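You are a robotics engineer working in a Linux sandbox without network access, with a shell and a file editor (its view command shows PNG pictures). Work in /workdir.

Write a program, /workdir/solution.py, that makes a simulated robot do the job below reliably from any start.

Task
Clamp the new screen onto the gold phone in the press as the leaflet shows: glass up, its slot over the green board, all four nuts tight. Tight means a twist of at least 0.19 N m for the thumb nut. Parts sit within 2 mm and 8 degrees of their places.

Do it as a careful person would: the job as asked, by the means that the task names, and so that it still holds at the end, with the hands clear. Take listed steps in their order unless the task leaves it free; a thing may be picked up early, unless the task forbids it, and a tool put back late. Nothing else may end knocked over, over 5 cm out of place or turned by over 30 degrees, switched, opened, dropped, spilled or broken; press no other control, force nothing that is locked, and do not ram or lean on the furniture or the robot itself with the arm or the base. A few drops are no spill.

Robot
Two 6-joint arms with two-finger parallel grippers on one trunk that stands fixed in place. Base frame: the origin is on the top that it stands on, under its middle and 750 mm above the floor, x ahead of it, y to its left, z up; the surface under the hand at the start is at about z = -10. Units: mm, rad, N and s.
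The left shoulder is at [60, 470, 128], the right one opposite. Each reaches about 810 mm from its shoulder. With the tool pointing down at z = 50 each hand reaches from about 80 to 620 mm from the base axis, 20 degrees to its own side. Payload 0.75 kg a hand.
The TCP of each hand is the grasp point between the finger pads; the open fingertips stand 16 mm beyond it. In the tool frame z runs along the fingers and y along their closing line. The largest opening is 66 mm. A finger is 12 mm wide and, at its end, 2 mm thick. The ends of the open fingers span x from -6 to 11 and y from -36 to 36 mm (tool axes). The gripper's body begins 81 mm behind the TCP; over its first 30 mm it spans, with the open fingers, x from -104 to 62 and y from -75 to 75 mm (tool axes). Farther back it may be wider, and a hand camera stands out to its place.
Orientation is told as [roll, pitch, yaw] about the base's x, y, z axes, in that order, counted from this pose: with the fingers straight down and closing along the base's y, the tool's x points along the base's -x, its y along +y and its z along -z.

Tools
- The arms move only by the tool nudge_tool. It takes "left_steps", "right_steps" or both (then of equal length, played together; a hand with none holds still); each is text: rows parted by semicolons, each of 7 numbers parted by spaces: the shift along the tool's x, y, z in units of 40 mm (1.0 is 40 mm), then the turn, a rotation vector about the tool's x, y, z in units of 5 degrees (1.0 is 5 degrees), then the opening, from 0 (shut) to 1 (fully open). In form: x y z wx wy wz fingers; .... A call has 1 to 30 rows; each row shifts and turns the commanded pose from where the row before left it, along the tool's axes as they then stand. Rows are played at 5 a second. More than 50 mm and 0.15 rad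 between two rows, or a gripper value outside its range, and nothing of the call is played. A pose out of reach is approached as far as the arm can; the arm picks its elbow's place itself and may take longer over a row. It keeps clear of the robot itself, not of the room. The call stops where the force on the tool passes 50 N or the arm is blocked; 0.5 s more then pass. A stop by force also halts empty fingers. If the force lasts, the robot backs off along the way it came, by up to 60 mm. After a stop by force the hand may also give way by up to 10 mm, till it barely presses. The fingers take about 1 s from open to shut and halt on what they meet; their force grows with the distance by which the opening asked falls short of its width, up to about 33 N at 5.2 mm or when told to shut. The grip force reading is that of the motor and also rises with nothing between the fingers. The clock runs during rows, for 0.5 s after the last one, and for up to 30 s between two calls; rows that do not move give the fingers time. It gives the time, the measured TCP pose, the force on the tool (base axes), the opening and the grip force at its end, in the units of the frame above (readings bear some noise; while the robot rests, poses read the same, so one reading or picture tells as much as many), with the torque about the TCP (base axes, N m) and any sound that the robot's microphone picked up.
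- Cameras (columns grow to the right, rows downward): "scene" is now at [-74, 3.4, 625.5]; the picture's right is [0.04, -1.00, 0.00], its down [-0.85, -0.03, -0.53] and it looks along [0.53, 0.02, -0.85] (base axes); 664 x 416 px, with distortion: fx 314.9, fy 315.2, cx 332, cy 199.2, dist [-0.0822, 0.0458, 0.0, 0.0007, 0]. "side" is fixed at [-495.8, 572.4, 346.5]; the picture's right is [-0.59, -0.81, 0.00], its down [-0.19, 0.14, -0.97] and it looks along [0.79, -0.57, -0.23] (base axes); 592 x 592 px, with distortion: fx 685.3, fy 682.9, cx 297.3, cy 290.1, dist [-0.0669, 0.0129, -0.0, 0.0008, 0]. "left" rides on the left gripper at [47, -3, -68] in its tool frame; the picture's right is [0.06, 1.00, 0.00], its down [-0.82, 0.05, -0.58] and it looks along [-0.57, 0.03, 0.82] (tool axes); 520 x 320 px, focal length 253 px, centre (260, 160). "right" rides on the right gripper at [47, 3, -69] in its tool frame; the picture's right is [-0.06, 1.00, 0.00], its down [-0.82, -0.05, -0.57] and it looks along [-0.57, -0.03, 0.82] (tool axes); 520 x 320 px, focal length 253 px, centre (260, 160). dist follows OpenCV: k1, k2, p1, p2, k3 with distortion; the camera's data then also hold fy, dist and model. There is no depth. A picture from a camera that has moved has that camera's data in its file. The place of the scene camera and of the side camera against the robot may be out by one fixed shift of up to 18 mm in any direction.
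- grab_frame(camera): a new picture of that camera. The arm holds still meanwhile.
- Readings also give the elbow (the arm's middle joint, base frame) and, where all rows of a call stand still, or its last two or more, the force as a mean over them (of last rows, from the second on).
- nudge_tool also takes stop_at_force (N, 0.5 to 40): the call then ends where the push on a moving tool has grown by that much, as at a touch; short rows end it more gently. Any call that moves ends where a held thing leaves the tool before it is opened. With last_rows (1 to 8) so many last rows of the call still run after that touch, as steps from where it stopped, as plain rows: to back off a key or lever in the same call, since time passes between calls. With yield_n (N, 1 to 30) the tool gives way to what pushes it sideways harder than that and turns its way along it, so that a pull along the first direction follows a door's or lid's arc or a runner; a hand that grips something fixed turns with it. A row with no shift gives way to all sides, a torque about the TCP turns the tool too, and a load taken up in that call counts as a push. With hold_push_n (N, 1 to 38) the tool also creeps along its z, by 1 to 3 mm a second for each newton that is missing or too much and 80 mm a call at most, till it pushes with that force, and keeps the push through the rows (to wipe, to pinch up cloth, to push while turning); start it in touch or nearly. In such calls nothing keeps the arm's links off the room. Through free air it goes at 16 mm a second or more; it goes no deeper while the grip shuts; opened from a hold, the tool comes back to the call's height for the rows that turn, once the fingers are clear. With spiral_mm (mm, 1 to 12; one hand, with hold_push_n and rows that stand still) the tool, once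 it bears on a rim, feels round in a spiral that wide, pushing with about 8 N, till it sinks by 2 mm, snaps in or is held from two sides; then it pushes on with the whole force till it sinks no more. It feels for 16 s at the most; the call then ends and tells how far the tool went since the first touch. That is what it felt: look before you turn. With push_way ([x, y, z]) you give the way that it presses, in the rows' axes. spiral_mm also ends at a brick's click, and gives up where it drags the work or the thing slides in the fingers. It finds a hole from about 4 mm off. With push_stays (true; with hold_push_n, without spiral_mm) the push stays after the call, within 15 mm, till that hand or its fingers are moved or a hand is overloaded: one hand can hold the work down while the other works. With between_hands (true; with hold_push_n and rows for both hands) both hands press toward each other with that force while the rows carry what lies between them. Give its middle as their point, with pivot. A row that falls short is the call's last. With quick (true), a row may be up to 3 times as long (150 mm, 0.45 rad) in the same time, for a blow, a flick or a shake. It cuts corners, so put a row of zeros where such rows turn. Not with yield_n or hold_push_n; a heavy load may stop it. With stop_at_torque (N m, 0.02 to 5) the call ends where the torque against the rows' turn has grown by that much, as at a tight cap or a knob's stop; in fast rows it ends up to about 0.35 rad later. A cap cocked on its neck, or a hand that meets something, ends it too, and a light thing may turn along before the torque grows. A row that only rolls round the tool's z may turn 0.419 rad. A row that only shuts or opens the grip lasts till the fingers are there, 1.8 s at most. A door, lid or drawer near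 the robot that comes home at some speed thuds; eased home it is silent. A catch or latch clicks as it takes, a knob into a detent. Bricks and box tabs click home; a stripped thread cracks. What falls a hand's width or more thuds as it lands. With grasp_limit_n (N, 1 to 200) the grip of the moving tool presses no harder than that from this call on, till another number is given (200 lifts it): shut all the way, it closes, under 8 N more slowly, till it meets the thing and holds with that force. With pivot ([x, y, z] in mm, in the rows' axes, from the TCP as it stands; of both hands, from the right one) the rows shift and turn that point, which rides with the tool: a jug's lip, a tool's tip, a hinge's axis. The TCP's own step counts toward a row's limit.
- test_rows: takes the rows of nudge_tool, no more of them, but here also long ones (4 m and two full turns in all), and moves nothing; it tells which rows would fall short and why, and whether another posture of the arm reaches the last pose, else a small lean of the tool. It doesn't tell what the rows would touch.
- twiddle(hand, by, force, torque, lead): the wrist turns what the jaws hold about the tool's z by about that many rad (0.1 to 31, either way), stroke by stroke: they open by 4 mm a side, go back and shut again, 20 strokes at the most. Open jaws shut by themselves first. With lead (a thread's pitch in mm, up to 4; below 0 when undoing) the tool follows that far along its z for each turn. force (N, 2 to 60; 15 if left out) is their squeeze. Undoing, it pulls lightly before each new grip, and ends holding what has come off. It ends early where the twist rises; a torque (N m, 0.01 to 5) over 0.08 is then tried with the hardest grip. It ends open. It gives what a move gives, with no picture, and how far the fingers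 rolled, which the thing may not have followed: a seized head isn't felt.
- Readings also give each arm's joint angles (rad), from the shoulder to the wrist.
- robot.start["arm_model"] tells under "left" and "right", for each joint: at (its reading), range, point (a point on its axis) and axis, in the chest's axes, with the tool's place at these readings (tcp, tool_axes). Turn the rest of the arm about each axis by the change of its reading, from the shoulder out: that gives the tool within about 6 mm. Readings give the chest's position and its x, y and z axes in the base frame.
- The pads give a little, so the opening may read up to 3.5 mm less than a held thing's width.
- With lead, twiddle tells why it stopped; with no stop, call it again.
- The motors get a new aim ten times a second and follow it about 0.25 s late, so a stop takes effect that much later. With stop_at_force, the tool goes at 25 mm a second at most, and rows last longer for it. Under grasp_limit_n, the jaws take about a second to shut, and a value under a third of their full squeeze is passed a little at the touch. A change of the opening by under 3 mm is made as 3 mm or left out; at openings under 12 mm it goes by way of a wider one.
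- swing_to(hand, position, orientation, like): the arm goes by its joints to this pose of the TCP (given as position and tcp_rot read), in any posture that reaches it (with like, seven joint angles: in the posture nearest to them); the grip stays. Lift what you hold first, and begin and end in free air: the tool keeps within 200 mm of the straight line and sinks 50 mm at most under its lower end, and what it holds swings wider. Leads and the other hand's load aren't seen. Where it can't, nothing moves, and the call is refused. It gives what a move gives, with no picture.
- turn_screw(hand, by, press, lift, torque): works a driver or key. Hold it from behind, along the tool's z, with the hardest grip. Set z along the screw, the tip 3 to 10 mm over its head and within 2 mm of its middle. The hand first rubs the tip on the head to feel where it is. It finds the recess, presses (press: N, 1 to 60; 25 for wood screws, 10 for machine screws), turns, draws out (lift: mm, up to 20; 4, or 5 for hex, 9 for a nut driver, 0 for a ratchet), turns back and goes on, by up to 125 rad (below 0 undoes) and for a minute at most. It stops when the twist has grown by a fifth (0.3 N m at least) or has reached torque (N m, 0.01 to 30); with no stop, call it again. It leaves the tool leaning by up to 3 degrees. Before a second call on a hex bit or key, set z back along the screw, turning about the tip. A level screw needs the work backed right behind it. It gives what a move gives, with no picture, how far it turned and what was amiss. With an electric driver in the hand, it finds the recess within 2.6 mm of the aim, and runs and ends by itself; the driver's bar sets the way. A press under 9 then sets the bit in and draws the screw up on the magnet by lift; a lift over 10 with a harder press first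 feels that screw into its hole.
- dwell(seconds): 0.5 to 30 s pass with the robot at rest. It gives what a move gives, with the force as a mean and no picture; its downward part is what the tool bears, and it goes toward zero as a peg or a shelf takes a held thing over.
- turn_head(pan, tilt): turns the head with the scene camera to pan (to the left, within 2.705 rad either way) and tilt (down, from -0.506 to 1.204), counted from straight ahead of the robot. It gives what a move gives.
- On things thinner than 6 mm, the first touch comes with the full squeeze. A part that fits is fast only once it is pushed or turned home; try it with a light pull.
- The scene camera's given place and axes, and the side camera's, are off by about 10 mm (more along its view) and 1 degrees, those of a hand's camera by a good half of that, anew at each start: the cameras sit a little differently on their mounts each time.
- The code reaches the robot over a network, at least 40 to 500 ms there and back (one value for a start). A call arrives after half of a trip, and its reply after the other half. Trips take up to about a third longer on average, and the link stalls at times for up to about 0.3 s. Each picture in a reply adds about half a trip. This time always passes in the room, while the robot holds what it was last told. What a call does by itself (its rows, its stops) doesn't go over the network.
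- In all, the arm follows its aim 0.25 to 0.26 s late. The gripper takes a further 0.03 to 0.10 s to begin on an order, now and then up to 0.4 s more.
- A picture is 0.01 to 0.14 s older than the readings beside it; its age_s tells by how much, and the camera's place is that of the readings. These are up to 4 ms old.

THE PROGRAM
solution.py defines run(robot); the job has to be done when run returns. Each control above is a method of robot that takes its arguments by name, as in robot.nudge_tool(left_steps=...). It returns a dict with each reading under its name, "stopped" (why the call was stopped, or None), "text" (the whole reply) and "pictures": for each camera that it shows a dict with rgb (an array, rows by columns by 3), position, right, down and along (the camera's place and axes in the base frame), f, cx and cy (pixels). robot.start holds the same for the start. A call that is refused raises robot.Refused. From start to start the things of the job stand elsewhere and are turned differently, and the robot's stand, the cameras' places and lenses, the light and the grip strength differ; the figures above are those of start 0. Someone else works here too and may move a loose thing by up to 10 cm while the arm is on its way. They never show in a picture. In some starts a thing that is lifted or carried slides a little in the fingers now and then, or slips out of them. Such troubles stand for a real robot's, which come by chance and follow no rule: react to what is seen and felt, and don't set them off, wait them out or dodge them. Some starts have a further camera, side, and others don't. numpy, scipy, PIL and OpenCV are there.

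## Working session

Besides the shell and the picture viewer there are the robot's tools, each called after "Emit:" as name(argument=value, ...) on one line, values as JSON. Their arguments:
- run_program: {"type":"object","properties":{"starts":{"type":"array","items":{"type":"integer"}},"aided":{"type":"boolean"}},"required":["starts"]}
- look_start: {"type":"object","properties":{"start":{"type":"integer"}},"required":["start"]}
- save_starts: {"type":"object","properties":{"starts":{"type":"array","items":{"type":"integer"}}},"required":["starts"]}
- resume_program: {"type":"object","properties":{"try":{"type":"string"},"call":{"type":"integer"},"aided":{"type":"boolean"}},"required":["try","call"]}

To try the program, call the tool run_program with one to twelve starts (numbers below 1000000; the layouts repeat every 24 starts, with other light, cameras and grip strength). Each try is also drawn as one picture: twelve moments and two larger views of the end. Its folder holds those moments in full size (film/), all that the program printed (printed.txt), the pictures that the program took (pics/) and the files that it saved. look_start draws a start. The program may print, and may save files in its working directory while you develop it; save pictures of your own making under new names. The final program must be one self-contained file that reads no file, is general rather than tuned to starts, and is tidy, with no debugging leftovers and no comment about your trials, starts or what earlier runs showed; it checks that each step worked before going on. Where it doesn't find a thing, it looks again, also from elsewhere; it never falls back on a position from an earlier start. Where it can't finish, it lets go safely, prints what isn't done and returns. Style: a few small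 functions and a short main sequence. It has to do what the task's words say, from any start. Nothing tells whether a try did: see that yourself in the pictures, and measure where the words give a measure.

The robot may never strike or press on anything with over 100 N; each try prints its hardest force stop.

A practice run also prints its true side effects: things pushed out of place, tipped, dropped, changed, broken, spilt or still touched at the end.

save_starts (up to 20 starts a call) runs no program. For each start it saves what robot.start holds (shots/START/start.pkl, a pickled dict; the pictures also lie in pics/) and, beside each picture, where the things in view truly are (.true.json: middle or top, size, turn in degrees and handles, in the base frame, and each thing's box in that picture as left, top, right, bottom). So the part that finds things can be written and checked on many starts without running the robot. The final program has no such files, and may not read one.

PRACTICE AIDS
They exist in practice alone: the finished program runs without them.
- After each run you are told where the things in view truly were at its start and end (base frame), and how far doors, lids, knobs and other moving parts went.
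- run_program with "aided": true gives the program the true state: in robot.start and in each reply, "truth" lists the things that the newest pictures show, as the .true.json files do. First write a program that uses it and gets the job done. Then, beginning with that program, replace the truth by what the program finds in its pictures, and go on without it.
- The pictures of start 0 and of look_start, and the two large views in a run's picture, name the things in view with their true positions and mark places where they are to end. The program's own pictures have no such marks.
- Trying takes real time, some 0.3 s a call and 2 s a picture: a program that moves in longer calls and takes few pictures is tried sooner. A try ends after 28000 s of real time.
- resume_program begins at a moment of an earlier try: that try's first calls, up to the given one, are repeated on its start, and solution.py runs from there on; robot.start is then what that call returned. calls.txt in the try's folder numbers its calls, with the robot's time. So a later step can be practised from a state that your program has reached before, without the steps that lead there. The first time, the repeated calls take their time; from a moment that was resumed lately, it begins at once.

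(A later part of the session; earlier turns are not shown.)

Emit:
run_program(starts=[148,150,153,154,155,157,159,161,162,163,165,166])

```text
start 148: the program ran to its end; ended at 2686 s after 1667 calls; force stops 0; side effects: none; picture: runs/071_start148/film.png
truly, at the start (base frame, mm): press base middle [245.0, -78.0, 29.0], turned -95.0 degrees; brass peg middle [429.0, 153.0, 10.0], turned -156.0 degrees; brass peg middle [128.0, 207.0, 10.0], turned -93.0 degrees; brass peg middle [332.0, 102.0, 10.0], turned 103.0 degrees; brass peg middle [100.0, 74.0, 10.0], turned 91.0 degrees; brass peg middle [369.0, 1.0, 10.0], turned -179.0 degrees; brass peg middle [322.0, 151.0, 10.0], turned -160.0 degrees; gold phone middle [325.0, -245.0, -5.0], turned -27.0 degrees; new screen middle [126.0, -258.0, 3.0], turned -3.0 degrees; blue rubber pad middle [210.0, -558.0, -6.0], turned -91.0 degrees; pressure plate middle [408.0, -482.0, -4.0], turned -1.0 degrees; red clamp bar middle [365.0, -105.0, -4.0], turned -8.0 degrees; red clamp bar middle [64.0, -112.0, -4.0], turned 65.0 degrees; yellow washer middle [295.0, 245.0, -6.0], turned -149.0 degrees; yellow washer middle [432.0, -66.0, -6.0], turned -31.0 degrees; yellow washer middle [93.0, 13.0, -6.0], turned 161.0 degrees
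truly, at the end (base frame, mm): press base middle [239.0, -90.0, 29.0], turned -99.0 degrees; brass peg middle [194.0, -136.0, 14.0], turned -54.0 degrees; brass peg middle [250.0, -18.0, 14.0], turned -87.0 degrees; brass peg middle [285.0, -44.0, 14.0], turned 94.0 degrees; brass peg middle [228.0, -162.0, 14.0], turned 70.0 degrees; brass peg middle [269.0, -148.0, 14.0], turned 160.0 degrees; brass peg middle [209.0, -33.0, 14.0], turned 126.0 degrees; gold phone middle [240.0, -91.0, 12.0], turned 82.0 degrees; new screen middle [238.0, -88.0, 18.0], turned 82.0 degrees; blue rubber pad middle [239.0, -88.0, 22.0], turned -98.0 degrees; pressure plate middle [239.0, -90.0, 30.0], turned 82.0 degrees; red clamp bar middle [235.0, -122.0, 41.0], turned -99.0 degrees; red clamp bar middle [244.0, -58.0, 41.0], turned 81.0 degrees; yellow washer middle [195.0, -51.0, 49.0], turned -122.0 degrees; yellow washer middle [285.0, -130.0, 49.0], turned -81.0 degrees; yellow washer middle [185.0, -113.0, 49.0], turned 163.0 degrees
   405 pad [ 203. -557.] q1.00 right 0 [-35.   0.   0.] cost 10.6 RELAY [ 270. -245.]
The screen is clamped and all four nuts are tight.
end: fitted 20 call 1667 t 4827 cpu 145 pa1.3 wa1.4 T4:46 T4:43 T5:18 T5:49 T5:45 T4:52 T6:45

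start 150: the program ran to its end; ended at 2350 s after 1460 calls; force stops 0; side effects: none; picture: runs/071_start150/film.png
truly, at the start (base frame, mm): press base middle [258.0, -45.0, 32.0], turned 5.0 degrees; brass peg middle [322.0, 207.0, 15.0], turned 165.0 degrees; brass peg middle [407.0, -41.0, 15.0], turned -118.0 degrees; brass peg middle [419.0, 301.0, 15.0], turned 149.0 degrees; brass peg middle [371.0, 32.0, 15.0], turned 150.0 degrees; brass peg middle [476.0, -90.0, 15.0], turned 154.0 degrees; brass peg middle [338.0, 65.0, 15.0], turned 84.0 degrees; gold phone middle [175.0, -193.0, 2.0], turned -139.0 degrees; new screen middle [235.0, -317.0, 11.0], turned 3.0 degrees; blue rubber pad middle [308.0, -542.0, 1.0], turned 59.0 degrees; pressure plate middle [415.0, -454.0, 3.0], turned 100.0 degrees; red clamp bar middle [415.0, -167.0, 3.0], turned -1.0 degrees; red clamp bar middle [468.0, -302.0, 3.0], turned -113.0 degrees; yellow washer middle [173.0, 237.0, 1.0], turned -22.0 degrees; yellow washer middle [410.0, 178.0, 1.0], turned -94.0 degrees; yellow washer middle [401.0, 112.0, 1.0], turned -142.0 degrees
truly, at the end (base frame, mm): press base middle [255.0, -38.0, 32.0], turned 5.0 degrees; brass peg middle [205.0, -9.0, 19.0], turned -130.0 degrees; brass peg middle [320.0, -33.0, 19.0], turned -72.0 degrees; brass peg middle [299.0, 0.0, 19.0], turned -40.0 degrees; brass peg middle [306.0, -68.0, 19.0], turned -46.0 degrees; brass peg middle [211.0, -77.0, 19.0], turned 69.0 degrees; brass peg middle [190.0, -45.0, 19.0], turned 77.0 degrees; gold phone middle [255.0, -39.0, 18.0], turned -174.0 degrees; new screen middle [254.0, -39.0, 22.0], turned 5.0 degrees; blue rubber pad middle [254.0, -40.0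, 26.0], turned 5.0 degrees; pressure plate middle [254.0, -38.0, 34.0], turned -175.0 degrees; red clamp bar middle [226.0, -41.0, 43.0], turned 5.0 degrees; red clamp bar middle [284.0, -36.0, 43.0], turned 5.0 degrees; yellow washer middle [222.0, 4.0, 51.0], turned -48.0 degrees; yellow washer middle [288.0, -80.0, 51.0], turned -134.0 degrees; yellow washer middle [231.0, -86.0, 51.0], turned -179.0 degrees
The screen is clamped and all four nuts are tight.
end: fitted 20 call 1460 t 4328 cpu 150 pa1.5 wa1.2 nu1.3 nu1.3 nu1.4 T7:52 T6:59 T6:62 T6:40 T6:63 T6:62 T7:68

start 153: the program ran to its end; ended at 2208 s after 1559 calls; force stops 0; side effects: none; picture: runs/071_start153/film.png
truly, at the start (base frame, mm): press base middle [263.0, -115.0, 33.0], turned -92.0 degrees; brass peg middle [182.0, 129.0, 14.0], turned 165.0 degrees; brass peg middle [427.0, 139.0, 14.0], turned -117.0 degrees; brass peg middle [101.0, 29.0, 14.0], turned -163.0 degrees; brass peg middle [160.0, 93.0, 14.0], turned -137.0 degrees; brass peg middle [399.0, 32.0, 14.0], turned -15.0 degrees; brass peg middle [361.0, -121.0, 14.0], turned 4.0 degrees; gold phone middle [357.0, -282.0, -1.0], turned 128.0 degrees; new screen middle [158.0, -283.0, 6.0], turned 9.0 degrees; blue rubber pad middle [273.0, -496.0, -2.0], turned -17.0 degrees; pressure plate middle [430.0, -539.0, 0.0], turned -143.0 degrees; red clamp bar middle [446.0, -346.0, 0.0], turned 179.0 degrees; red clamp bar middle [410.0, -64.0, 0.0], turned -72.0 degrees; yellow washer middle [108.0, 114.0, -2.0], turned 114.0 degrees; yellow washer middle [378.0, 207.0, -2.0], turned -59.0 degrees; yellow washer middle [446.0, 192.0, -2.0], turned -122.0 degrees
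truly, at the end (base frame, mm): press base middle [262.0, -122.0, 33.0], turned -94.0 degrees; brass peg middle [305.0, -71.0, 18.0], turned 147.0 degrees; brass peg middle [226.0, -65.0, 19.0], turned 166.0 degrees; brass peg middle [298.0, -178.0, 18.0], turned -169.0 degrees; brass peg middle [220.0, -173.0, 18.0], turned -102.0 degrees; brass peg middle [267.0, -48.0, 18.0], turned -39.0 degrees; brass peg middle [258.0, -196.0, 18.0], turned -88.0 degrees; gold phone middle [262.0, -122.0, 16.0], turned -94.0 degrees; new screen middle [262.0, -122.0, 22.0], turned -92.0 degrees; blue rubber pad middle [261.0, -122.0, 26.0], turned 87.0 degrees; pressure plate middle [260.0, -121.0, 35.0], turned -93.0 degrees; red clamp bar middle [264.0, -88.0, 46.0], turned 86.0 degrees; red clamp bar middle [261.0, -155.0, 46.0], turned -94.0 degrees; yellow washer middle [208.0, -152.0, 54.0], turned 19.0 degrees; yellow washer middle [212.0, -85.0, 54.0], turned 154.0 degrees; yellow washer middle [316.0, -92.0, 54.0], turned -109.0 degrees
The screen is clamped and all four nuts are tight.
end: fitted 20 call 1559 t 4219 cpu 126 pa1.6 pl1.5 wa1.3 T4:52 T5:80 T6:69 T5:81 T5:69 T6:79 T6:73

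start 154: the program ran to its end; ended at 3061 s after 2003 calls; force stops 0; side effects: none; picture: runs/071_start154/film.png
truly, at the start (base frame, mm): press base middle [287.0, 31.0, 31.0], turned -85.0 degrees; brass peg middle [304.0, 224.0, 14.0], turned 170.0 degrees; brass peg middle [167.0, 130.0, 14.0], turned 42.0 degrees; brass peg middle [148.0, -57.0, 14.0], turned -174.0 degrees; brass peg middle [442.0, 164.0, 14.0], turned 46.0 degrees; brass peg middle [199.0, -3.0, 14.0], turned -155.0 degrees; brass peg middle [322.0, 335.0, 14.0], turned -109.0 degrees; gold phone middle [235.0, -147.0, 0.0], turned -4.0 degrees; new screen middle [405.0, -193.0, 9.0], turned 26.0 degrees; blue rubber pad middle [168.0, -331.0, -1.0], turned 26.0 degrees; pressure plate middle [487.0, -346.0, 1.0], turned -153.0 degrees; red clamp bar middle [400.0, 73.0, 1.0], turned 40.0 degrees; red clamp bar middle [381.0, -107.0, 1.0], turned 78.0 degrees; yellow washer middle [384.0, 212.0, -1.0], turned 4.0 degrees; yellow washer middle [59.0, 304.0, -1.0], turned -68.0 degrees; yellow washer middle [158.0, -18.0, -1.0], turned -59.0 degrees
truly, at the end (base frame, mm): press base middle [269.0, 56.0, 31.0], turned -91.0 degrees; brass peg middle [234.0, 9.0, 17.0], turned -77.0 degrees; brass peg middle [271.0, 122.0, 17.0], turned 42.0 degrees; brass peg middle [303.0, 7.0, 17.0], turned 74.0 degrees; brass peg middle [237.0, 104.0, 17.0], turned -47.0 degrees; brass peg middle [268.0, -10.0, 17.0], turned -168.0 degrees; brass peg middle [305.0, 102.0, 17.0], turned -137.0 degrees; gold phone middle [269.0, 57.0, 16.0], turned 88.0 degrees; new screen middle [270.0, 56.0, 21.0], turned 88.0 degrees; blue rubber pad middle [270.0, 57.0, 25.0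], turned -92.0 degrees; pressure plate middle [271.0, 55.0, 32.0], turned -92.0 degrees; red clamp bar middle [270.0, 85.0, 42.0], turned 89.0 degrees; red clamp bar middle [269.0, 26.0, 42.0], turned 89.0 degrees; yellow washer middle [316.0, 85.0, 49.0], turned 24.0 degrees; yellow washer middle [315.0, 25.0, 49.0], turned 143.0 degrees; yellow washer middle [223.0, 27.0, 49.0], turned -121.0 degrees
217 the peg has turned in the fingers.
   340 toppled peg [395. -32.] q0.74 left 0.3 [4. 0. 0.] cost 5.0 RELAY [320.9 175. ]
   366 toppled peg [340. 174.] q0.83 left 0.6 [4. 0. 0.] cost 6.2 RELAY [410. -35.]
   !! stopped 770  row 6 (right hand): the held thing left the tool; the commanded pose is now the
770 the right arm was stopped: stopped in row 6 (right hand): the held thing left the tool; the commanded pose is now the measured one.
   779 plate [286.  30.] q0.76 right -0.15 [0. 0. 0.] cost 3.1 RELAY [ 235. -140.]
   785 plate [287.  30.] q0.75 right -0.15 [0. 0. 0.] cost 3.0 RELAY [ 235. -140.]
   !! stopped 915  row 7 (right hand): the held thing left the tool; the commanded pose is now the
915 the right arm was stopped: stopped in row 7 (right hand): the held thing left the tool; the commanded pose is now the measured one.
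The screen is clamped and all four nuts are tight.
end: fitted 20 call 2003 t 4765 cpu 188 pa1.5 pl1.3 ba2.0 T6:40 T6:40 T7:38 T7:43 T6:41 T7:48 T8:48

start 155: the program ran to its end; ended at 2058 s after 1184 calls; force stops 0; side effects: none; picture: runs/071_start155/film.png
truly, at the start (base frame, mm): press base middle [286.0, -55.0, 34.0], turned -96.0 degrees; brass peg middle [372.0, 201.0, 17.0], turned 140.0 degrees; brass peg middle [434.0, 183.0, 17.0], turned 23.0 degrees; brass peg middle [361.0, 324.0, 17.0], turned -31.0 degrees; brass peg middle [421.0, 240.0, 17.0], turned 142.0 degrees; brass peg middle [167.0, -65.0, 17.0], turned 153.0 degrees; brass peg middle [360.0, 274.0, 17.0], turned 95.0 degrees; gold phone middle [288.0, -218.0, 3.0], turned 174.0 degrees; new screen middle [363.0, -332.0, 11.0], turned -13.0 degrees; blue rubber pad middle [236.0, -452.0, 2.0], turned -129.0 degrees; pressure plate middle [521.0, -481.0, 4.0], turned 35.0 degrees; red clamp bar middle [134.0, -165.0, 4.0], turned 156.0 degrees; red clamp bar middle [425.0, -146.0, 4.0], turned 161.0 degrees; yellow washer middle [395.0, -233.0, 2.0], turned 33.0 degrees; yellow washer middle [392.0, -38.0, 2.0], turned 37.0 degrees; yellow washer middle [444.0, 29.0, 2.0], turned 151.0 degrees
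truly, at the end (base frame, mm): press base middle [286.0, -55.0, 34.0], turned -96.0 degrees; brass peg middle [293.0, 11.0, 21.0], turned 136.0 degrees; brass peg middle [326.0, -10.0, 21.0], turned -23.0 degrees; brass peg middle [316.0, -108.0, 21.0], turned 64.0 degrees; brass peg middle [256.0, -3.0, 21.0], turned 48.0 degrees; brass peg middle [279.0, -122.0, 21.0], turned 129.0 degrees; brass peg middle [246.0, -100.0, 21.0], turned 59.0 degrees; gold phone middle [286.0, -55.0, 20.0], turned -96.0 degrees; new screen middle [285.0, -56.0, 25.0], turned -96.0 degrees; blue rubber pad middle [285.0, -56.0, 29.0], turned 83.0 degrees; pressure plate middle [286.0, -55.0, 36.0], turned -96.0 degrees; red clamp bar middle [283.0, -85.0, 46.0], turned 84.0 degrees; red clamp bar middle [289.0, -26.0, 46.0], turned 84.0 degrees; yellow washer middle [329.0, -90.0, 54.0], turned -1.0 degrees; yellow washer middle [335.0, -30.0, 54.0], turned -152.0 degrees; yellow washer middle [236.0, -80.0, 54.0], turned 91.0 degrees
   260 toppled peg [374. 326.] q0.61 left -0.15 [4. 0. 0.] cost 2.8 RELAY [355.5 105. ]
740 the washer has turned in the fingers.
781 no loose washer is in view.
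821 no loose washer is in view.
861 no grasp takes a washer to its place.
901 no grasp takes a washer to its place.
941 no grasp takes a washer to its place.
981 no loose washer is in view.
1021 no loose washer is in view.
1061 no loose washer is in view.
1101 no loose washer is in view.
1141 no loose washer is in view.
1181 no loose washer is in view.
Stopping, since a step failed again and again.
Not done: a washer is not in its place; a nut is not in its place; the nuts are not all tight.
end: fitted 15 call 1184 t 1942 cpu 247

start 157: the program ran to its end; ended at 3202 s after 2200 calls; force stops 0; side effects: none; picture: runs/071_start157/film.png
truly, at the start (base frame, mm): press base middle [297.0, -30.0, 33.0], turned -92.0 degrees; brass peg middle [211.0, 77.0, 15.0], turned -105.0 degrees; brass peg middle [422.0, 324.0, 15.0], turned -66.0 degrees; brass peg middle [455.0, -28.0, 15.0], turned -97.0 degrees; brass peg middle [410.0, 128.0, 15.0], turned -130.0 degrees; brass peg middle [196.0, -120.0, 15.0], turned -161.0 degrees; brass peg middle [498.0, 135.0, 15.0], turned -144.0 degrees; gold phone middle [347.0, -202.0, 1.0], turned 87.0 degrees; new screen middle [206.0, -288.0, 8.0], turned 0.0 degrees; blue rubber pad middle [254.0, -427.0, -1.0], turned 18.0 degrees; pressure plate middle [449.0, -346.0, 2.0], turned 22.0 degrees; red clamp bar middle [139.0, 31.0, 2.0], turned -143.0 degrees; red clamp bar middle [468.0, -168.0, 2.0], turned -158.0 degrees; yellow washer middle [432.0, 176.0, -1.0], turned -49.0 degrees; yellow washer middle [349.0, 108.0, -1.0], turned 101.0 degrees; yellow washer middle [383.0, -73.0, -1.0], turned 106.0 degrees
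truly, at the end (base frame, mm): press base middle [300.0, -27.0, 33.0], turned -94.0 degrees; brass peg middle [340.0, 21.0, 19.0], turned -80.0 degrees; brass peg middle [267.0, 26.0, 19.0], turned 166.0 degrees; brass peg middle [334.0, -81.0, 19.0], turned -108.0 degrees; brass peg middle [305.0, 43.0, 19.0], turned -139.0 degrees; brass peg middle [295.0, -97.0, 19.0], turned -171.0 degrees; brass peg middle [260.0, -76.0, 19.0], turned -169.0 degrees; gold phone middle [301.0, -27.0, 17.0], turned 87.0 degrees; new screen middle [299.0, -26.0, 22.0], turned 86.0 degrees; blue rubber pad middle [300.0, -26.0, 27.0], turned 87.0 degrees; pressure plate middle [300.0, -27.0, 35.0], turned 87.0 degrees; red clamp bar middle [302.0, 4.0, 45.0], turned -94.0 degrees; red clamp bar middle [299.0, -59.0, 45.0], turned 86.0 degrees; yellow washer middle [253.0, 7.0, 53.0], turned -10.0 degrees; yellow washer middle [250.0, -56.0, 53.0], turned 109.0 degrees; yellow washer middle [347.0, -62.0, 53.0], turned -77.0 degrees
   !! stopped 429  row 5 (right hand): the held thing left the tool; the commanded pose is now the
429 the right arm was stopped: stopped in row 5 (right hand): the held thing left the tool; the commanded pose is now the measured one.
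The screen is clamped and all four nuts are tight.
end: fitted 20 call 2200 t 6878 cpu 152 pa1.5 ba1.7 nu1.3 T18:22 T20:15 T18:46 T20:38 T21:46 T25:33 T23:39

start 159: the program ran to its end; ended at 3006 s after 1970 calls; force stops 0; side effects: none; picture: runs/071_start159/film.png
truly, at the start (base frame, mm): press base middle [191.0, -33.0, 38.0], turned 171.0 degrees; brass peg middle [412.0, -32.0, 19.0], turned 143.0 degrees; brass peg middle [394.0, 26.0, 19.0], turned 124.0 degrees; brass peg middle [70.0, 134.0, 19.0], turned 118.0 degrees; brass peg middle [424.0, 174.0, 19.0], turned -14.0 degrees; brass peg middle [321.0, -140.0, 19.0], turned 93.0 degrees; brass peg middle [361.0, 371.0, 19.0], turned 68.0 degrees; gold phone middle [540.0, -408.0, 4.0], turned 51.0 degrees; new screen middle [218.0, -295.0, 12.0], turned -26.0 degrees; blue rubber pad middle [415.0, -408.0, 3.0], turned 85.0 degrees; pressure plate middle [65.0, -267.0, 5.0], turned -73.0 degrees; red clamp bar middle [411.0, -137.0, 5.0], turned 6.0 degrees; red clamp bar middle [541.0, -241.0, 5.0], turned -88.0 degrees; yellow washer middle [154.0, 261.0, 3.0], turned -40.0 degrees; yellow washer middle [294.0, 260.0, 3.0], turned -97.0 degrees; yellow washer middle [428.0, 111.0, 3.0], turned 100.0 degrees
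truly, at the end (base frame, mm): press base middle [192.0, -39.0, 38.0], turned 171.0 degrees; brass peg middle [238.0, -86.0, 23.0], turned -57.0 degrees; brass peg middle [251.0, -10.0, 23.0], turned -58.0 degrees; brass peg middle [119.0, -27.0, 23.0], turned 157.0 degrees; brass peg middle [145.0, 7.0, 23.0], turned 6.0 degrees; brass peg middle [264.0, -51.0, 23.0], turned 137.0 degrees; brass peg middle [133.0, -69.0, 23.0], turned 38.0 degrees; gold phone middle [191.0, -39.0, 21.0], turned -9.0 degrees; new screen middle [193.0, -39.0, 27.0], turned -9.0 degrees; blue rubber pad middle [193.0, -40.0, 31.0], turned -8.0 degrees; pressure plate middle [193.0, -39.0, 40.0], turned -8.0 degrees; red clamp bar middle [159.0, -34.0, 50.0], turned -9.0 degrees; red clamp bar middle [225.0, -44.0, 50.0], turned -9.0 degrees; yellow washer middle [217.0, -94.0, 59.0], turned -76.0 degrees; yellow washer middle [151.0, -85.0, 59.0], turned -112.0 degrees; yellow washer middle [167.0, 16.0, 59.0], turned 51.0 degrees
The screen is clamped and all four nuts are tight.
end: fitted 20 call 1970 t 6242 cpu 150 ph1.2 nu1.5 nu1.5 nu1.2 nu1.3 T17:42 T17:42 T16:51 T17:46 T17:46 T17:51 T18:54

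start 161: the program ran to its end; ended at 3028 s after 1688 calls; force stops 0; side effects: none; picture: runs/071_start161/film.png
truly, at the start (base frame, mm): press base middle [283.0, -45.0, 30.0], turned -92.0 degrees; brass peg middle [339.0, 107.0, 11.0], turned -125.0 degrees; brass peg middle [177.0, -16.0, 11.0], turned -6.0 degrees; brass peg middle [386.0, -13.0, 11.0], turned -120.0 degrees; brass peg middle [84.0, 130.0, 11.0], turned -56.0 degrees; brass peg middle [468.0, 16.0, 11.0], turned -67.0 degrees; brass peg middle [115.0, -46.0, 11.0], turned -115.0 degrees; gold phone middle [129.0, -214.0, -3.0], turned -60.0 degrees; new screen middle [275.0, -284.0, 4.0], turned 15.0 degrees; blue rubber pad middle [247.0, -419.0, -4.0], turned 96.0 degrees; pressure plate middle [433.0, -466.0, -2.0], turned -107.0 degrees; red clamp bar middle [452.0, -187.0, -2.0], turned -178.0 degrees; red clamp bar middle [385.0, -304.0, -2.0], turned -170.0 degrees; yellow washer middle [424.0, -64.0, -4.0], turned -21.0 degrees; yellow washer middle [71.0, 138.0, -4.0], turned -25.0 degrees; yellow washer middle [132.0, 154.0, -4.0], turned 63.0 degrees
truly, at the end (base frame, mm): press base middle [283.0, -50.0, 30.0], turned -93.0 degrees; brass peg middle [288.0, 22.0, 16.0], turned -140.0 degrees; brass peg middle [279.0, -122.0, 16.0], turned 19.0 degrees; brass peg middle [242.0, -101.0, 16.0], turned -46.0 degrees; brass peg middle [248.0, 5.0, 16.0], turned -90.0 degrees; brass peg middle [324.0, 1.0, 16.0], turned -84.0 degrees; brass peg middle [318.0, -105.0, 16.0], turned 165.0 degrees; gold phone middle [283.0, -50.0, 14.0], turned -93.0 degrees; new screen middle [284.0, -50.0, 19.0], turned -93.0 degrees; blue rubber pad middle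 [284.0, -51.0, 24.0], turned 87.0 degrees; pressure plate middle [284.0, -51.0, 32.0], turned -92.0 degrees; red clamp bar middle [282.0, -83.0, 43.0], turned 87.0 degrees; red clamp bar middle [285.0, -17.0, 43.0], turned 87.0 degrees; yellow washer middle [332.0, -86.0, 51.0], turned -71.0 degrees; yellow washer middle [231.0, -80.0, 51.0], turned -139.0 degrees; yellow washer middle [336.0, -20.0, 51.0], turned 137.0 degrees
The screen is clamped and all four nuts are tight.
end: fitted 20 call 1688 t 5080 cpu 135 pa1.3 ba3.1 wa1.3 T4:64 T5:48 T5:50 T6:65 T5:53 T6:47 T6:58

start 162: the program ran to its end; ended at 2307 s after 1528 calls; force stops 0; side effects: none; picture: runs/071_start162/film.png
truly, at the start (base frame, mm): press base middle [301.0, -6.0, 29.0], turned -94.0 degrees; brass peg middle [197.0, 16.0, 12.0], turned -110.0 degrees; brass peg middle [393.0, 119.0, 12.0], turned -128.0 degrees; brass peg middle [397.0, 183.0, 12.0], turned -22.0 degrees; brass peg middle [414.0, 37.0, 12.0], turned 122.0 degrees; brass peg middle [111.0, -113.0, 12.0], turned -22.0 degrees; brass peg middle [359.0, 229.0, 12.0], turned -145.0 degrees; gold phone middle [261.0, -157.0, -1.0], turned 3.0 degrees; new screen middle [322.0, -271.0, 7.0], turned 23.0 degrees; blue rubber pad middle [349.0, -463.0, -2.0], turned 71.0 degrees; pressure plate middle [489.0, -352.0, 0.0], turned -48.0 degrees; red clamp bar middle [423.0, -49.0, 0.0], turned 13.0 degrees; red clamp bar middle [138.0, -255.0, 0.0], turned 34.0 degrees; yellow washer middle [369.0, -144.0, -2.0], turned 76.0 degrees; yellow washer middle [439.0, 163.0, -2.0], turned -15.0 degrees; yellow washer middle [276.0, 355.0, -2.0], turned 168.0 degrees
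truly, at the end (base frame, mm): press base middle [299.0, -6.0, 29.0], turned -95.0 degrees; brass peg middle [305.0, 59.0, 16.0], turned -139.0 degrees; brass peg middle [338.0, 39.0, 16.0], turned -36.0 degrees; brass peg middle [261.0, -51.0, 16.0], turned 116.0 degrees; brass peg middle [294.0, -73.0, 16.0], turned -38.0 degrees; brass peg middle [268.0, 44.0, 16.0], turned 130.0 degrees; gold phone middle [299.0, -6.0, 14.0], turned 85.0 degrees; new screen middle [300.0, -7.0, 19.0], turned 85.0 degrees; blue rubber pad middle [299.0, -8.0, 23.0], turned 85.0 degrees; pressure plate middle [300.0, -9.0, 31.0], turned 86.0 degrees; red clamp bar middle [302.0, 24.0, 41.0], turned -95.0 degrees; red clamp bar middle [297.0, -36.0, 41.0], turned -95.0 degrees; yellow washer middle [343.0, -39.0, 48.0], turned 18.0 degrees; yellow washer middle [256.0, 28.0, 48.0], turned 17.0 degrees; yellow washer middle [251.0, -31.0, 48.0], turned -165.0 degrees; yellow washer middle [347.0, 20.0, 48.0], turned 15.0 degrees
The screen is clamped and all four nuts are tight.
end: fitted 20 call 1528 t 4340 cpu 122 ba1.3 ba1.3 T7:38 T6:38 T7:45 T6:51 T10:26 T8:47 T8:28

start 163: the program ran to its end; ended at 3132 s after 1992 calls; force stops 0; side effects: none; picture: runs/071_start163/film.png
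truly, at the start (base frame, mm): press base middle [247.0, 2.0, 24.0], turned -94.0 degrees; brass peg middle [423.0, 55.0, 8.0], turned 52.0 degrees; brass peg middle [425.0, 178.0, 8.0], turned 13.0 degrees; brass peg middle [331.0, 181.0, 8.0], turned 154.0 degrees; brass peg middle [376.0, 177.0, 8.0], turned -152.0 degrees; brass peg middle [145.0, 179.0, 8.0], turned 105.0 degrees; brass peg middle [375.0, 375.0, 8.0], turned 34.0 degrees; gold phone middle [45.0, -121.0, -5.0], turned -6.0 degrees; new screen middle [360.0, -276.0, 3.0], turned 22.0 degrees; blue rubber pad middle [554.0, -306.0, -6.0], turned 51.0 degrees; pressure plate middle [407.0, -454.0, -4.0], turned -68.0 degrees; red clamp bar middle [450.0, -49.0, -4.0], turned -175.0 degrees; red clamp bar middle [87.0, -331.0, -4.0], turned 69.0 degrees; yellow washer middle [132.0, 28.0, -6.0], turned -29.0 degrees; yellow washer middle [391.0, -30.0, -6.0], turned 137.0 degrees; yellow washer middle [423.0, 261.0, -6.0], turned -167.0 degrees
truly, at the end (base frame, mm): press base middle [245.0, 8.0, 24.0], turned -97.0 degrees; brass peg middle [273.0, -42.0, 12.0], turned 163.0 degrees; brass peg middle [284.0, 50.0, 12.0], turned -24.0 degrees; brass peg middle [238.0, -56.0, 12.0], turned -173.0 degrees; brass peg middle [217.0, 58.0, 12.0], turned 128.0 degrees; brass peg middle [252.0, 72.0, 12.0], turned 98.0 degrees; brass peg middle [206.0, -35.0, 12.0], turned -171.0 degrees; gold phone middle [245.0, 7.0, 10.0], turned 84.0 degrees; new screen middle [244.0, 10.0, 15.0], turned 84.0 degrees; blue rubber pad middle [245.0, 10.0, 19.0], turned -96.0 degrees; pressure plate middle [245.0, 10.0, 26.0], turned 83.0 degrees; red clamp bar middle [242.0, -21.0, 35.0], turned 83.0 degrees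; red clamp bar middle [249.0, 37.0, 35.0], turned 83.0 degrees; yellow washer middle [285.0, -25.0, 43.0], turned -82.0 degrees; yellow washer middle [198.0, -15.0, 43.0], turned 69.0 degrees; yellow washer middle [292.0, 31.0, 43.0], turned -150.0 degrees
   400 phone [  44. -121.] q0.85 right 0.3 [0. 0. 0.] cost 3.1 RELAY [ 340. -140.]
   751 bar [  87. -333.] q0.86 right 0.6 [49.  0.  0.] cost 14.7 RELAY [340. -70.]
The screen is clamped and all four nuts are tight.
end: fitted 20 call 1992 t 6203 cpu 147 T13:58 T13:59 T14:64 T15:49 T14:59 T14:63 T13:67

start 165: the program ran to its end; ended at 2868 s after 1659 calls; force stops 0; side effects: none; picture: runs/071_start165/film.png
truly, at the start (base frame, mm): press base middle [258.0, -29.0, 36.0], turned -89.0 degrees; brass peg middle [359.0, -57.0, 18.0], turned 70.0 degrees; brass peg middle [296.0, 351.0, 18.0], turned -15.0 degrees; brass peg middle [417.0, 113.0, 18.0], turned 178.0 degrees; brass peg middle [382.0, -92.0, 18.0], turned -17.0 degrees; brass peg middle [88.0, 146.0, 18.0], turned 111.0 degrees; brass peg middle [172.0, 203.0, 18.0], turned -145.0 degrees; gold phone middle [232.0, -204.0, 4.0], turned -5.0 degrees; new screen middle [278.0, -325.0, 12.0], turned -3.0 degrees; blue rubber pad middle [308.0, -440.0, 3.0], turned -158.0 degrees; pressure plate middle [514.0, -306.0, 5.0], turned 1.0 degrees; red clamp bar middle [390.0, -204.0, 5.0], turned 153.0 degrees; red clamp bar middle [120.0, -226.0, 5.0], turned -169.0 degrees; yellow washer middle [62.0, 195.0, 3.0], turned -79.0 degrees; yellow washer middle [378.0, 39.0, 3.0], turned -117.0 degrees; yellow washer middle [381.0, 100.0, 3.0], turned 149.0 degrees
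truly, at the end (base frame, mm): press base middle [257.0, -30.0, 36.0], turned -90.0 degrees; brass peg middle [295.0, -81.0, 22.0], turned 77.0 degrees; brass peg middle [294.0, 21.0, 22.0], turned -45.0 degrees; brass peg middle [221.0, -81.0, 22.0], turned 31.0 degrees; brass peg middle [258.0, -100.0, 22.0], turned -77.0 degrees; brass peg middle [257.0, 40.0, 22.0], turned 135.0 degrees; brass peg middle [220.0, 21.0, 22.0], turned 105.0 degrees; gold phone middle [258.0, -30.0, 21.0], turned 91.0 degrees; new screen middle [257.0, -30.0, 26.0], turned 91.0 degrees; blue rubber pad middle [257.0, -30.0, 30.0], turned -89.0 degrees; pressure plate middle [257.0, -31.0, 38.0], turned 90.0 degrees; red clamp bar middle [257.0, -62.0, 48.0], turned 90.0 degrees; red clamp bar middle [257.0, 2.0, 48.0], turned 90.0 degrees; yellow washer middle [209.0, 2.0, 57.0], turned 9.0 degrees; yellow washer middle [307.0, -62.0, 57.0], turned -175.0 degrees; yellow washer middle [209.0, -63.0, 57.0], turned 15.0 degrees
   432 plate [ 515. -307.] q0.97 right -0.3 [-49.   0.   0.] cost 14.0 RELAY [ 270. -210.]
The screen is clamped and all four nuts are tight.
end: fitted 20 call 1659 t 4834 cpu 148 ba1.8 ba1.4 wa1.2 nu1.3 T8:43 T8:75 T8:50 T8:53 T8:51 T8:67 T8:55

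start 166: the program ran to its end; ended at 2772 s after 1804 calls; force stops 0; side effects: none; picture: runs/071_start166/film.png
truly, at the start (base frame, mm): press base middle [294.0, 11.0, 30.0], turned -89.0 degrees; brass peg middle [400.0, 225.0, 11.0], turned -20.0 degrees; brass peg middle [403.0, 71.0, 11.0], turned -173.0 degrees; brass peg middle [92.0, 57.0, 11.0], turned -168.0 degrees; brass peg middle [179.0, 26.0, 11.0], turned 28.0 degrees; brass peg middle [88.0, 232.0, 11.0], turned -135.0 degrees; brass peg middle [357.0, 337.0, 11.0], turned 118.0 degrees; gold phone middle [158.0, -182.0, -4.0], turned -106.0 degrees; new screen middle [330.0, -265.0, 4.0], turned -21.0 degrees; blue rubber pad middle [267.0, -418.0, -5.0], turned 66.0 degrees; pressure plate middle [561.0, -345.0, -3.0], turned -119.0 degrees; red clamp bar middle [440.0, -6.0, -3.0], turned 0.0 degrees; red clamp bar middle [454.0, -198.0, -3.0], turned -11.0 degrees; yellow washer middle [181.0, 158.0, -5.0], turned 93.0 degrees; yellow washer middle [371.0, -130.0, -5.0], turned -120.0 degrees; yellow washer middle [334.0, 285.0, -5.0], turned 168.0 degrees
truly, at the end (base frame, mm): press base middle [289.0, 12.0, 30.0], turned -90.0 degrees; brass peg middle [289.0, 86.0, 15.0], turned -54.0 degrees; brass peg middle [250.0, 65.0, 15.0], turned 106.0 degrees; brass peg middle [328.0, -41.0, 15.0], turned 79.0 degrees; brass peg middle [290.0, -61.0, 15.0], turned -2.0 degrees; brass peg middle [328.0, 66.0, 15.0], turned -104.0 degrees; brass peg middle [251.0, -42.0, 15.0], turned -94.0 degrees; gold phone middle [290.0, 13.0, 13.0], turned -89.0 degrees; new screen middle [289.0, 13.0, 19.0], turned -90.0 degrees; blue rubber pad middle [288.0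, 13.0, 23.0], turned 90.0 degrees; pressure plate middle [289.0, 14.0, 31.0], turned -88.0 degrees; red clamp bar middle [289.0, 46.0, 42.0], turned -90.0 degrees; red clamp bar middle [289.0, -20.0, 42.0], turned -90.0 degrees; yellow washer middle [341.0, 46.0, 51.0], turned 161.0 degrees; yellow washer middle [341.0, -20.0, 51.0], turned -163.0 degrees; yellow washer middle [237.0, -21.0, 51.0], turned 166.0 degrees
   !! stopped 533  row 5 (right hand): the held thing left the tool; the commanded pose is now the
533 the right arm was stopped: stopped in row 5 (right hand): the held thing left the tool; the commanded pose is now the measured one.
The screen is clamped and all four nuts are tight.
end: fitted 20 call 1804 t 5888 cpu 146 pa1.3 ba2.9 T13:80 T13:29 T13:39 T13:70 T14:83 T13:80 T13:81
```

```bash
cd /workdir && ./mk
cat t126.py; cat src/g_nuts.py; ./tt 071_start155 715 760 | cut -c1-170
```

```text
1899 solution.py
from vl import *
import x_off,glob,re
def go(r):
    D=load(r); T=open(f'runs/{r}/trace.txt').read()
    for part in('pad','plate'):
        m=re.findall(r'(\d+) CONFIRM '+part,T)
        if not m: continue
        n=int(m[-1]); L=[l for l in D['log'] if l['n']<=n]; c=[l for l in L if l['by']=='centre'][-1]; f=L[-1]
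        def rel(l,H):
            P=[F for k,F,q in l['fits'] if k=='press']; X=[(F,q) for k,F,q in l['fits'] if k==part]
            if not P or not X: return None
            return H[:2,:2].T@(X[-1][0]-P[-1])[:2,3],X[-1][0][2,3]-P[-1][2,3]-(DECK+STACK[part])*D['scale'],X[-1][1]
        H=c['hand']; a,b=rel(c,H),rel(f,H)
        S=[s for s in D['states'] if s['n']>=n][0]; B=x_off.restore(S,globals()); nx=[l for l in D['log'] if l['n']>n and l['by']=='find_press'][:1]; t=''
        for l in nx:
            B.press.frame=[F for k,F,q in l['fits'] if k=='press'][-1]; t=-H[:2,:2].T@B.miss(recview(l),part,dict(B.fitted)[part])[:2]
        print(r[:3],r[9:],part[:3],'s%.2f'%D['scale'],'n',len([l for l in L if l['by']=='centre' and l['n']>n-75 and any(k==part for k,F,q in l['fits'])]),'held',a[0],'conf',b[0],'z%.1f'%b[1],'top',t)
for r in sorted(glob.glob('runs/06[19]_start*')):
    try: go(r[5:])
    except Exception as e: print(r,repr(e)[:50])


# ---------------------------------------------------------------- turning the nuts

ROLL = 2.69
AXIS = np.array([-0.7, 0, 0])
THREAD = 0.2  # a nut's way down for each rad
SNUG_HEIGHT, TIGHT_HEIGHT = DECK + 47, DECK + 44.5
TIGHT = {1: 0.5, 2: 0.44, 4: 0.37, 14: 0.26}  # the mean of so many rough readings, in N m, that shows a nut to be tight
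HOLDS = np.vstack([block((-79, 79), (-50, -24, 24, 50), DECK + 10), block(0, (-50, 50), DECK + 10)])


def sweep(frame):
    """The space that a hand needs to turn a nut with this pose."""
    tiers = [(50, 0, 50), (88, 50, 85), (128, 85, 165), (80, 165, 300)]
    return [solid(frame, (-reach, -reach, low), (reach, reach, high), reach) for reach, low, high in tiers]


def hold_down(bench, arm, seats):
    """Keeps the light press from turning, by a push on its deck well away from the next nuts, if there is room."""
    nuts, lever = bench.press.frame @ seats, 90 * bench.scale
    if (bench.holder is arm and apart(arm.hand, nuts[0]) > lever
            and gaps(apply(arm.hand, hand_cloud(0)), sweep(nuts[0])).min() > -8):
        return True
    let_up(bench)
    bench.use(arm)
    choices = product(apply(bench.press.frame, HOLDS * bench.scale), (0.4, 0.55, 0.7, 0.85, 1),
                      ring(0, 0, 0, 1, 16), np.arange(8) * pi / 4)
    hands = [pose(place, tilt * axis) @ level((0, 0, 0), yaw) for place, tilt, axis, yaw in choices]
    hands = [hand for hand in hands if apply(hand, GRIPPER)[:, 2].min() > bench.table + 20]
    far = [hand for hand in hands if apart(hand, nuts[0]) > lever]
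    solids = bench.solids() + [thing.solid() for thing in bench.placed() if thing.kind in STACK]
    hand = next((hand for group, count, worst in ((far, 2, 7), (far, 1, 10), (hands, 1, np.inf))
                 for cost, hand in ranked(bench, arm, group, 0, sum(map(sweep, nuts[:count]), solids), CARRY)
                 if cost < worst and arm.allowed(above(bench, arm, hand), raised(hand, -10), 15)), None)
    if hand is None:
        return False
    arm.opening = 0
    carry(bench, arm, hand)
    arm.move(raised(hand, 25))
    bench.holder, bench.active = arm, None
    arm.push(raised(hand, -10))
    arm.bear(20, push_stays=True)
    if arm.held_off or arm.support < 7 or norm(arm.tipping) > 0.7 or abs(arm.hand[2, 3] - bench.table - DECK) > 7:
        raise Trouble("the hand does not bear on the press")
    return True


def let_up(bench):
    arm, bench.holder = bench.holder, None
    if arm:
        bench.use(arm)
        arm.bear(2)
        arm.move(raised(arm.hand, 70))


class Spanner:
    """An open hand that is lowered round the nut on a seat, with the wrist's axis along its stud."""

    def __init__(self, bench, arm, seat):
        self.arm, self.seat, self.height = arm, seat, bench.table + TIGHT_HEIGHT * bench.scale
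        self.alone, self.play, self.peak = bench.holder is None, 0, 0
        self.nut = nut = Thing("nut", bench.scale, bench.press.frame @ seat)
        target = level(nut.frame[:3, 3], bearing(arm.outward(nut.frame)))
        blocked = [roll for roll in np.linspace(-ROLL, ROLL, 55)
                   if gaps(apply(target @ level((0, 0, 0), roll), GRIPPER), bench.own_body()).min() < 18]
        self.first = min([ROLL] + [roll for roll in blocked if roll > 0.5])
        self.last = max([-ROLL] + [roll for roll in blocked if roll < -0.5])
        arm.opening = opening_for(nut)
        carry(bench, arm, target)
        arm.move(raised(target, 22))
        view = arm.look()
        bench.follow_press(view)
        nut.frame = bench.press.frame @ seat
        self.see_nut(view)
        aim(arm, AXIS, nut.frame[:3, 3], 1.5)
        self.settle(AXIS)

    def see_nut(self, view):
        self.nut.forget()
        if not self.nut.refit(view, 6):
            raise Trouble("a nut is not where it was")

    def settle(self, point):
        """Brings this point of the hand's frame back to the nut, if the hand has sunk, strayed or tilted."""
        arm = self.arm
        target = level((*self.nut.frame[:2, 3], self.height), bearing(arm.hand[:, 0])) @ pose(-point)
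        if apart(arm.hand, target) > 3.5 or abs(arm.hand[2, 3] - self.height) > 2.5 or norm(arm.hand[:2, 2]) > 0.03:
            arm.move(target)
            arm.ease()

    def regrip(self, point, force):
        """Takes the nut at this point of the hand's frame, the wrist wound back; gives the wrist's friction."""
        arm = self.arm
        arm.grip(opening_for(self.nut) + 2)
        if self.alone:
            self.settle(point)
        arm.turn(arm.roll - self.first)
        backward = arm.torque
        arm.turn(0.1)
        friction = (arm.torque - backward) / 2
        self.see_nut(arm.look())
        self.settle(point)
        aim(arm, point, self.nut.frame[:3, 3], 0.8)
        arm.grip(0, grasp_limit_n=force)
        return friction

    def angle_to(self, height):
        return (self.seat[2, 3] / self.nut.scale - height) / THREAD

    def follow(self, angle):
        """Lowers the seat along with a nut that has been turned by this angle."""
        if self.arm.stopped or not holds(self.arm, self.nut):
            raise Trouble("the fingers lost a nut")
        self.seat[2, 3] -= angle * THREAD * self.nut.scale

    def run_down(self):
        """Spins the nut down to its washer with a light grip."""
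        while self.angle_to(SNUG_HEIGHT) > 0.1:
            friction, left = self.regrip(AXIS, 8), self.angle_to(SNUG_HEIGHT)
            angle = min(self.first - self.last - 0.1, left)
            self.arm.turn(angle)
            self.follow(angle if self.arm.torque - friction < 0.15 else left)

    def stroke(self, angle):
        """Turns the nut by this angle with one hard grip, in short steps; yields the twist after each.

        Where the other hand has no room to hold the press, this one pushes it down by the nut.
        """
        arm, friction, step = self.arm, self.regrip(PADS, 200), 0.2
        if self.alone:
            arm.push(raised(arm.hand, -7))
        held, start = apply(arm.hand, PADS), arm.roll
        while arm.roll > max(start - angle, self.last + 0.3) and norm(apply(arm.hand, PADS) - held) < 3:
            arm.swivel(PADS, step)
            self.follow(step)
            torque = arm.torque - friction
            self.peak = max(self.peak, torque)
            self.play += step * (self.peak < 0.22 and start - arm.roll > 0.3)
            step = np.clip(0.5 - 1.5 * torque, 0.14, 0.43)
            yield torque

    def tighten(self, height):
        """Turns the nut till it is tight or down at this height; tells whether it is tight.

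        Pads that grip poorly roll off a tight nut early in each stroke, before the twist gets high.
        """
        twists, peaks = [0] * max(TIGHT), []
        if self.angle_to(TIGHT_HEIGHT) < -25:
            raise Trouble("a nut does not get tight")
        while self.angle_to(height) > 0.5 or peaks:
            count = len(twists)
            for torque in self.stroke(max(self.angle_to(height), 1.5)):
                twists.append(torque)
                if any(np.mean(twists[-number:]) > enough for number, enough in TIGHT.items()):
                    return True
            rolled_off = self.arm.roll > max(self.first - 1.25, self.last + 0.3)
            peaks = peaks + [max(twists[count:])] if rolled_off and len(peaks) < 6 else []
            if len(peaks) > 2 and np.mean(peaks[-3:]) > 0.29:
                return True
        return False


def turn_next_nut(bench):
    """Turns one of the highest nuts with one hand while the other holds the press.

    The nuts go down in turn, each a little ahead of the rest, since a slanting plate squeezes the
    screen out. One nut's pull can slacken another, so all are tried again till none has any play.
    """
    def arms(seat):
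        return sorted(bench.arms, key=lambda arm: norm(arm.outward(bench.press.frame @ seat)))

    seats = [seat for part, seat in bench.fitted if part == "nut" and all(seat is not done for done in bench.tight)]
    *_, second, top = sorted([seat[2, 3] / bench.scale for seat in seats] * (1 + (len(seats) == 1)))
    seat, *later = sorted(seats, key=lambda seat: (seat[2, 3] / bench.scale < top - 0.25,
                                                   arms(seat)[0] is not bench.active,
                                                   apart(bench.press.frame @ seat, bench.active.hand)))
    pairs = [(arm, other) for arm, other in (arms(seat), arms(seat)[::-1])
             if bench.setbacks < 5 and (arm is arms(seat)[0] or norm(arm.outward(bench.press.frame @ seat)) < 585)]
    arm = next((arm for arm, other in pairs
                if hold_down(bench, other, [seat] + [each for each in later if arms(each)[0] is arm])), arms(seat)[0])
    spanner = Spanner(bench, arm, seat)
    if top > SNUG_HEIGHT + 0.3:
        spanner.run_down()
    elif spanner.tighten(second - 0.5):
        bench.tight.append(seat)
    bench.play += spanner.play
    if len(bench.tight) == COUNTS["nut"] and bench.play > 0.5 * 2 ** bench.rounds:
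        bench.tight, bench.play, bench.rounds = [seat], 0, bench.rounds + 1
    arm.grip(opening_for(spanner.nut))
    arm.move(above(bench, arm, level(arm.hand[:3, 3], bearing((bench.press.frame - arm.hand)[:, 3]))))
    bench.follow_press(arm.look())
 715 move z29.4 [-0. -0.9 0.4 -0.2 0.1 -0.3] F [-0.5 -1.4 -5.8]
 716 load 0.97 [-2.8 0.3 -1.5] pitch 25.3
 718 move z112.7 [ 1.6 -0.8 2.7 0.4 -0.8 0. ] F [ 2.9 10.4 0.2]
 719 load 0.92 [-3. 0.3 -1.4] pitch 25.4
 719 refit press 0.96 [ 1.2 -0.4 0.6 0. 0.1 -0.1] z0.1
 720 move z91.0 [-1.7 1.8 0.2 0.1 -0. 0.2] F [-1.1 0.8 3.6]
 721 move z77.0 [-0.5 0.1 0.1 0.3 0.2 0.2] F [-0.3 1.2 3.2]
 722 load 1.00 [-2.8 0.3 -1.5] pitch 25.3
 722 refit press 0.87 [-0.4 0.1 -0.1 -0. -0.1 0.1] z-0.1
 724 trim [-0.1 -0.5] moved [ 0.1 -2.4]
 726 trim [-0.1 0.9] moved [0.4 1.8]
 727 lower z69.1 [-0. -0.2 2. 0.1 -0. 0.1] F [-0.9 1. 4.5]
 728 lower z60.0 [-0.4 0.2 5.7 0.2 -0.1 0.1] F [-3.1 -0.7 12.3]
 729 move z77.6 [-0.1 -1.2 -0.8 -0.3 0.1 0. ] F [-0.6 -0.6 -6.8]
 730 move z76.8 [ 0.4 0.5 1.5 0.2 -0. -0. ] F [-2. -5.8 -0.7]
 731 load 0.03 0.20 0.92 [-4.1 0.5 -1.1] pitch 52.8
 731 refit press 0.88 [ 0.1 -0. 0.2 -0. 0.1 0. ] z0.1
 733 trim [ 0.7 -1.6] moved [ 1.4 -0. ]
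 735 trim [-0.3 -0.8] moved [0. 0.]
 737 trim [-0.2 -0.5] moved [ 0.1 -2.4]
 738 lower z70.7 [-1.3 -0.5 0.5 0.3 0.3 0.1] F [0.2 1.7 3.5]
 739 lower z61.5 [-2. 1.4 4.1 0.5 0.2 0.2] F [-0.6 2.7 8. ]
 740 lower z59.5 [-2. 1.4 6. 0.5 0.1 0.3] F [-3.3 1.9 14.2]
 TROUBLE 740 fit_in
Setback: the washer has turned in the fingers.
 741 grip 18.0 32.6
 743 grip 30.0 0.0
 744 move z110.0 [-0.9 -1.5 -1.9 -0.2 0.2 -0.1] F [-1.2 -0.5 -6.2]
 745 move z200.1 [-1.3 1.1 0.4 0.1 0.4 0.3] F [ -6.8 -10.3 -5.5]
 746 refit press 0.86 [ 0. -0. -0. -0.1 -0. 0. ] z-0.1
 746 refit nut 0.00 [0. 0. 0. 0. 0. 0.] z65.1
 746 refit nut 0.00 [0. 0. 0. 0. 0. 0.] z65.5
step 15 washer call 746 t 1220
 747 grip 66.0 0.0
 748 move z210.0 [ 0.1 0.4 -4.2 1.1 0.6 0.3] F [-8.9 -0.3 -4.8]
 750 move z210.0 [-1.5 -0.2 3.5 0.5 -0.9 -0.5] F [4.7 1.8 3.8]
 752 move z210.0 [-0.6 -2.2 -7.3 -0.8 0.8 -0.1] F [-9.1 -6.4 -5.7]
 754 move z210.0 [ 0.3 0.7 0.2 -0.2 -0.8 -0.1] F [6.8 5.7 4.1]
 756 move z210.0 [ 1. -0. -2.8 -0.6 -0.5 0.3] F [ 1.9 -2.8 -1.8]
 758 move z210.0 [-0.7 -1.1 0.6 -0.1 -0. -0.2] F [-1.2 -5.8 -3.8]
 760 move z210.0 [-2. 1.2 -0.9 -0.1 0.3 0.2] F [-1.3 -5.7 -3.3]
```

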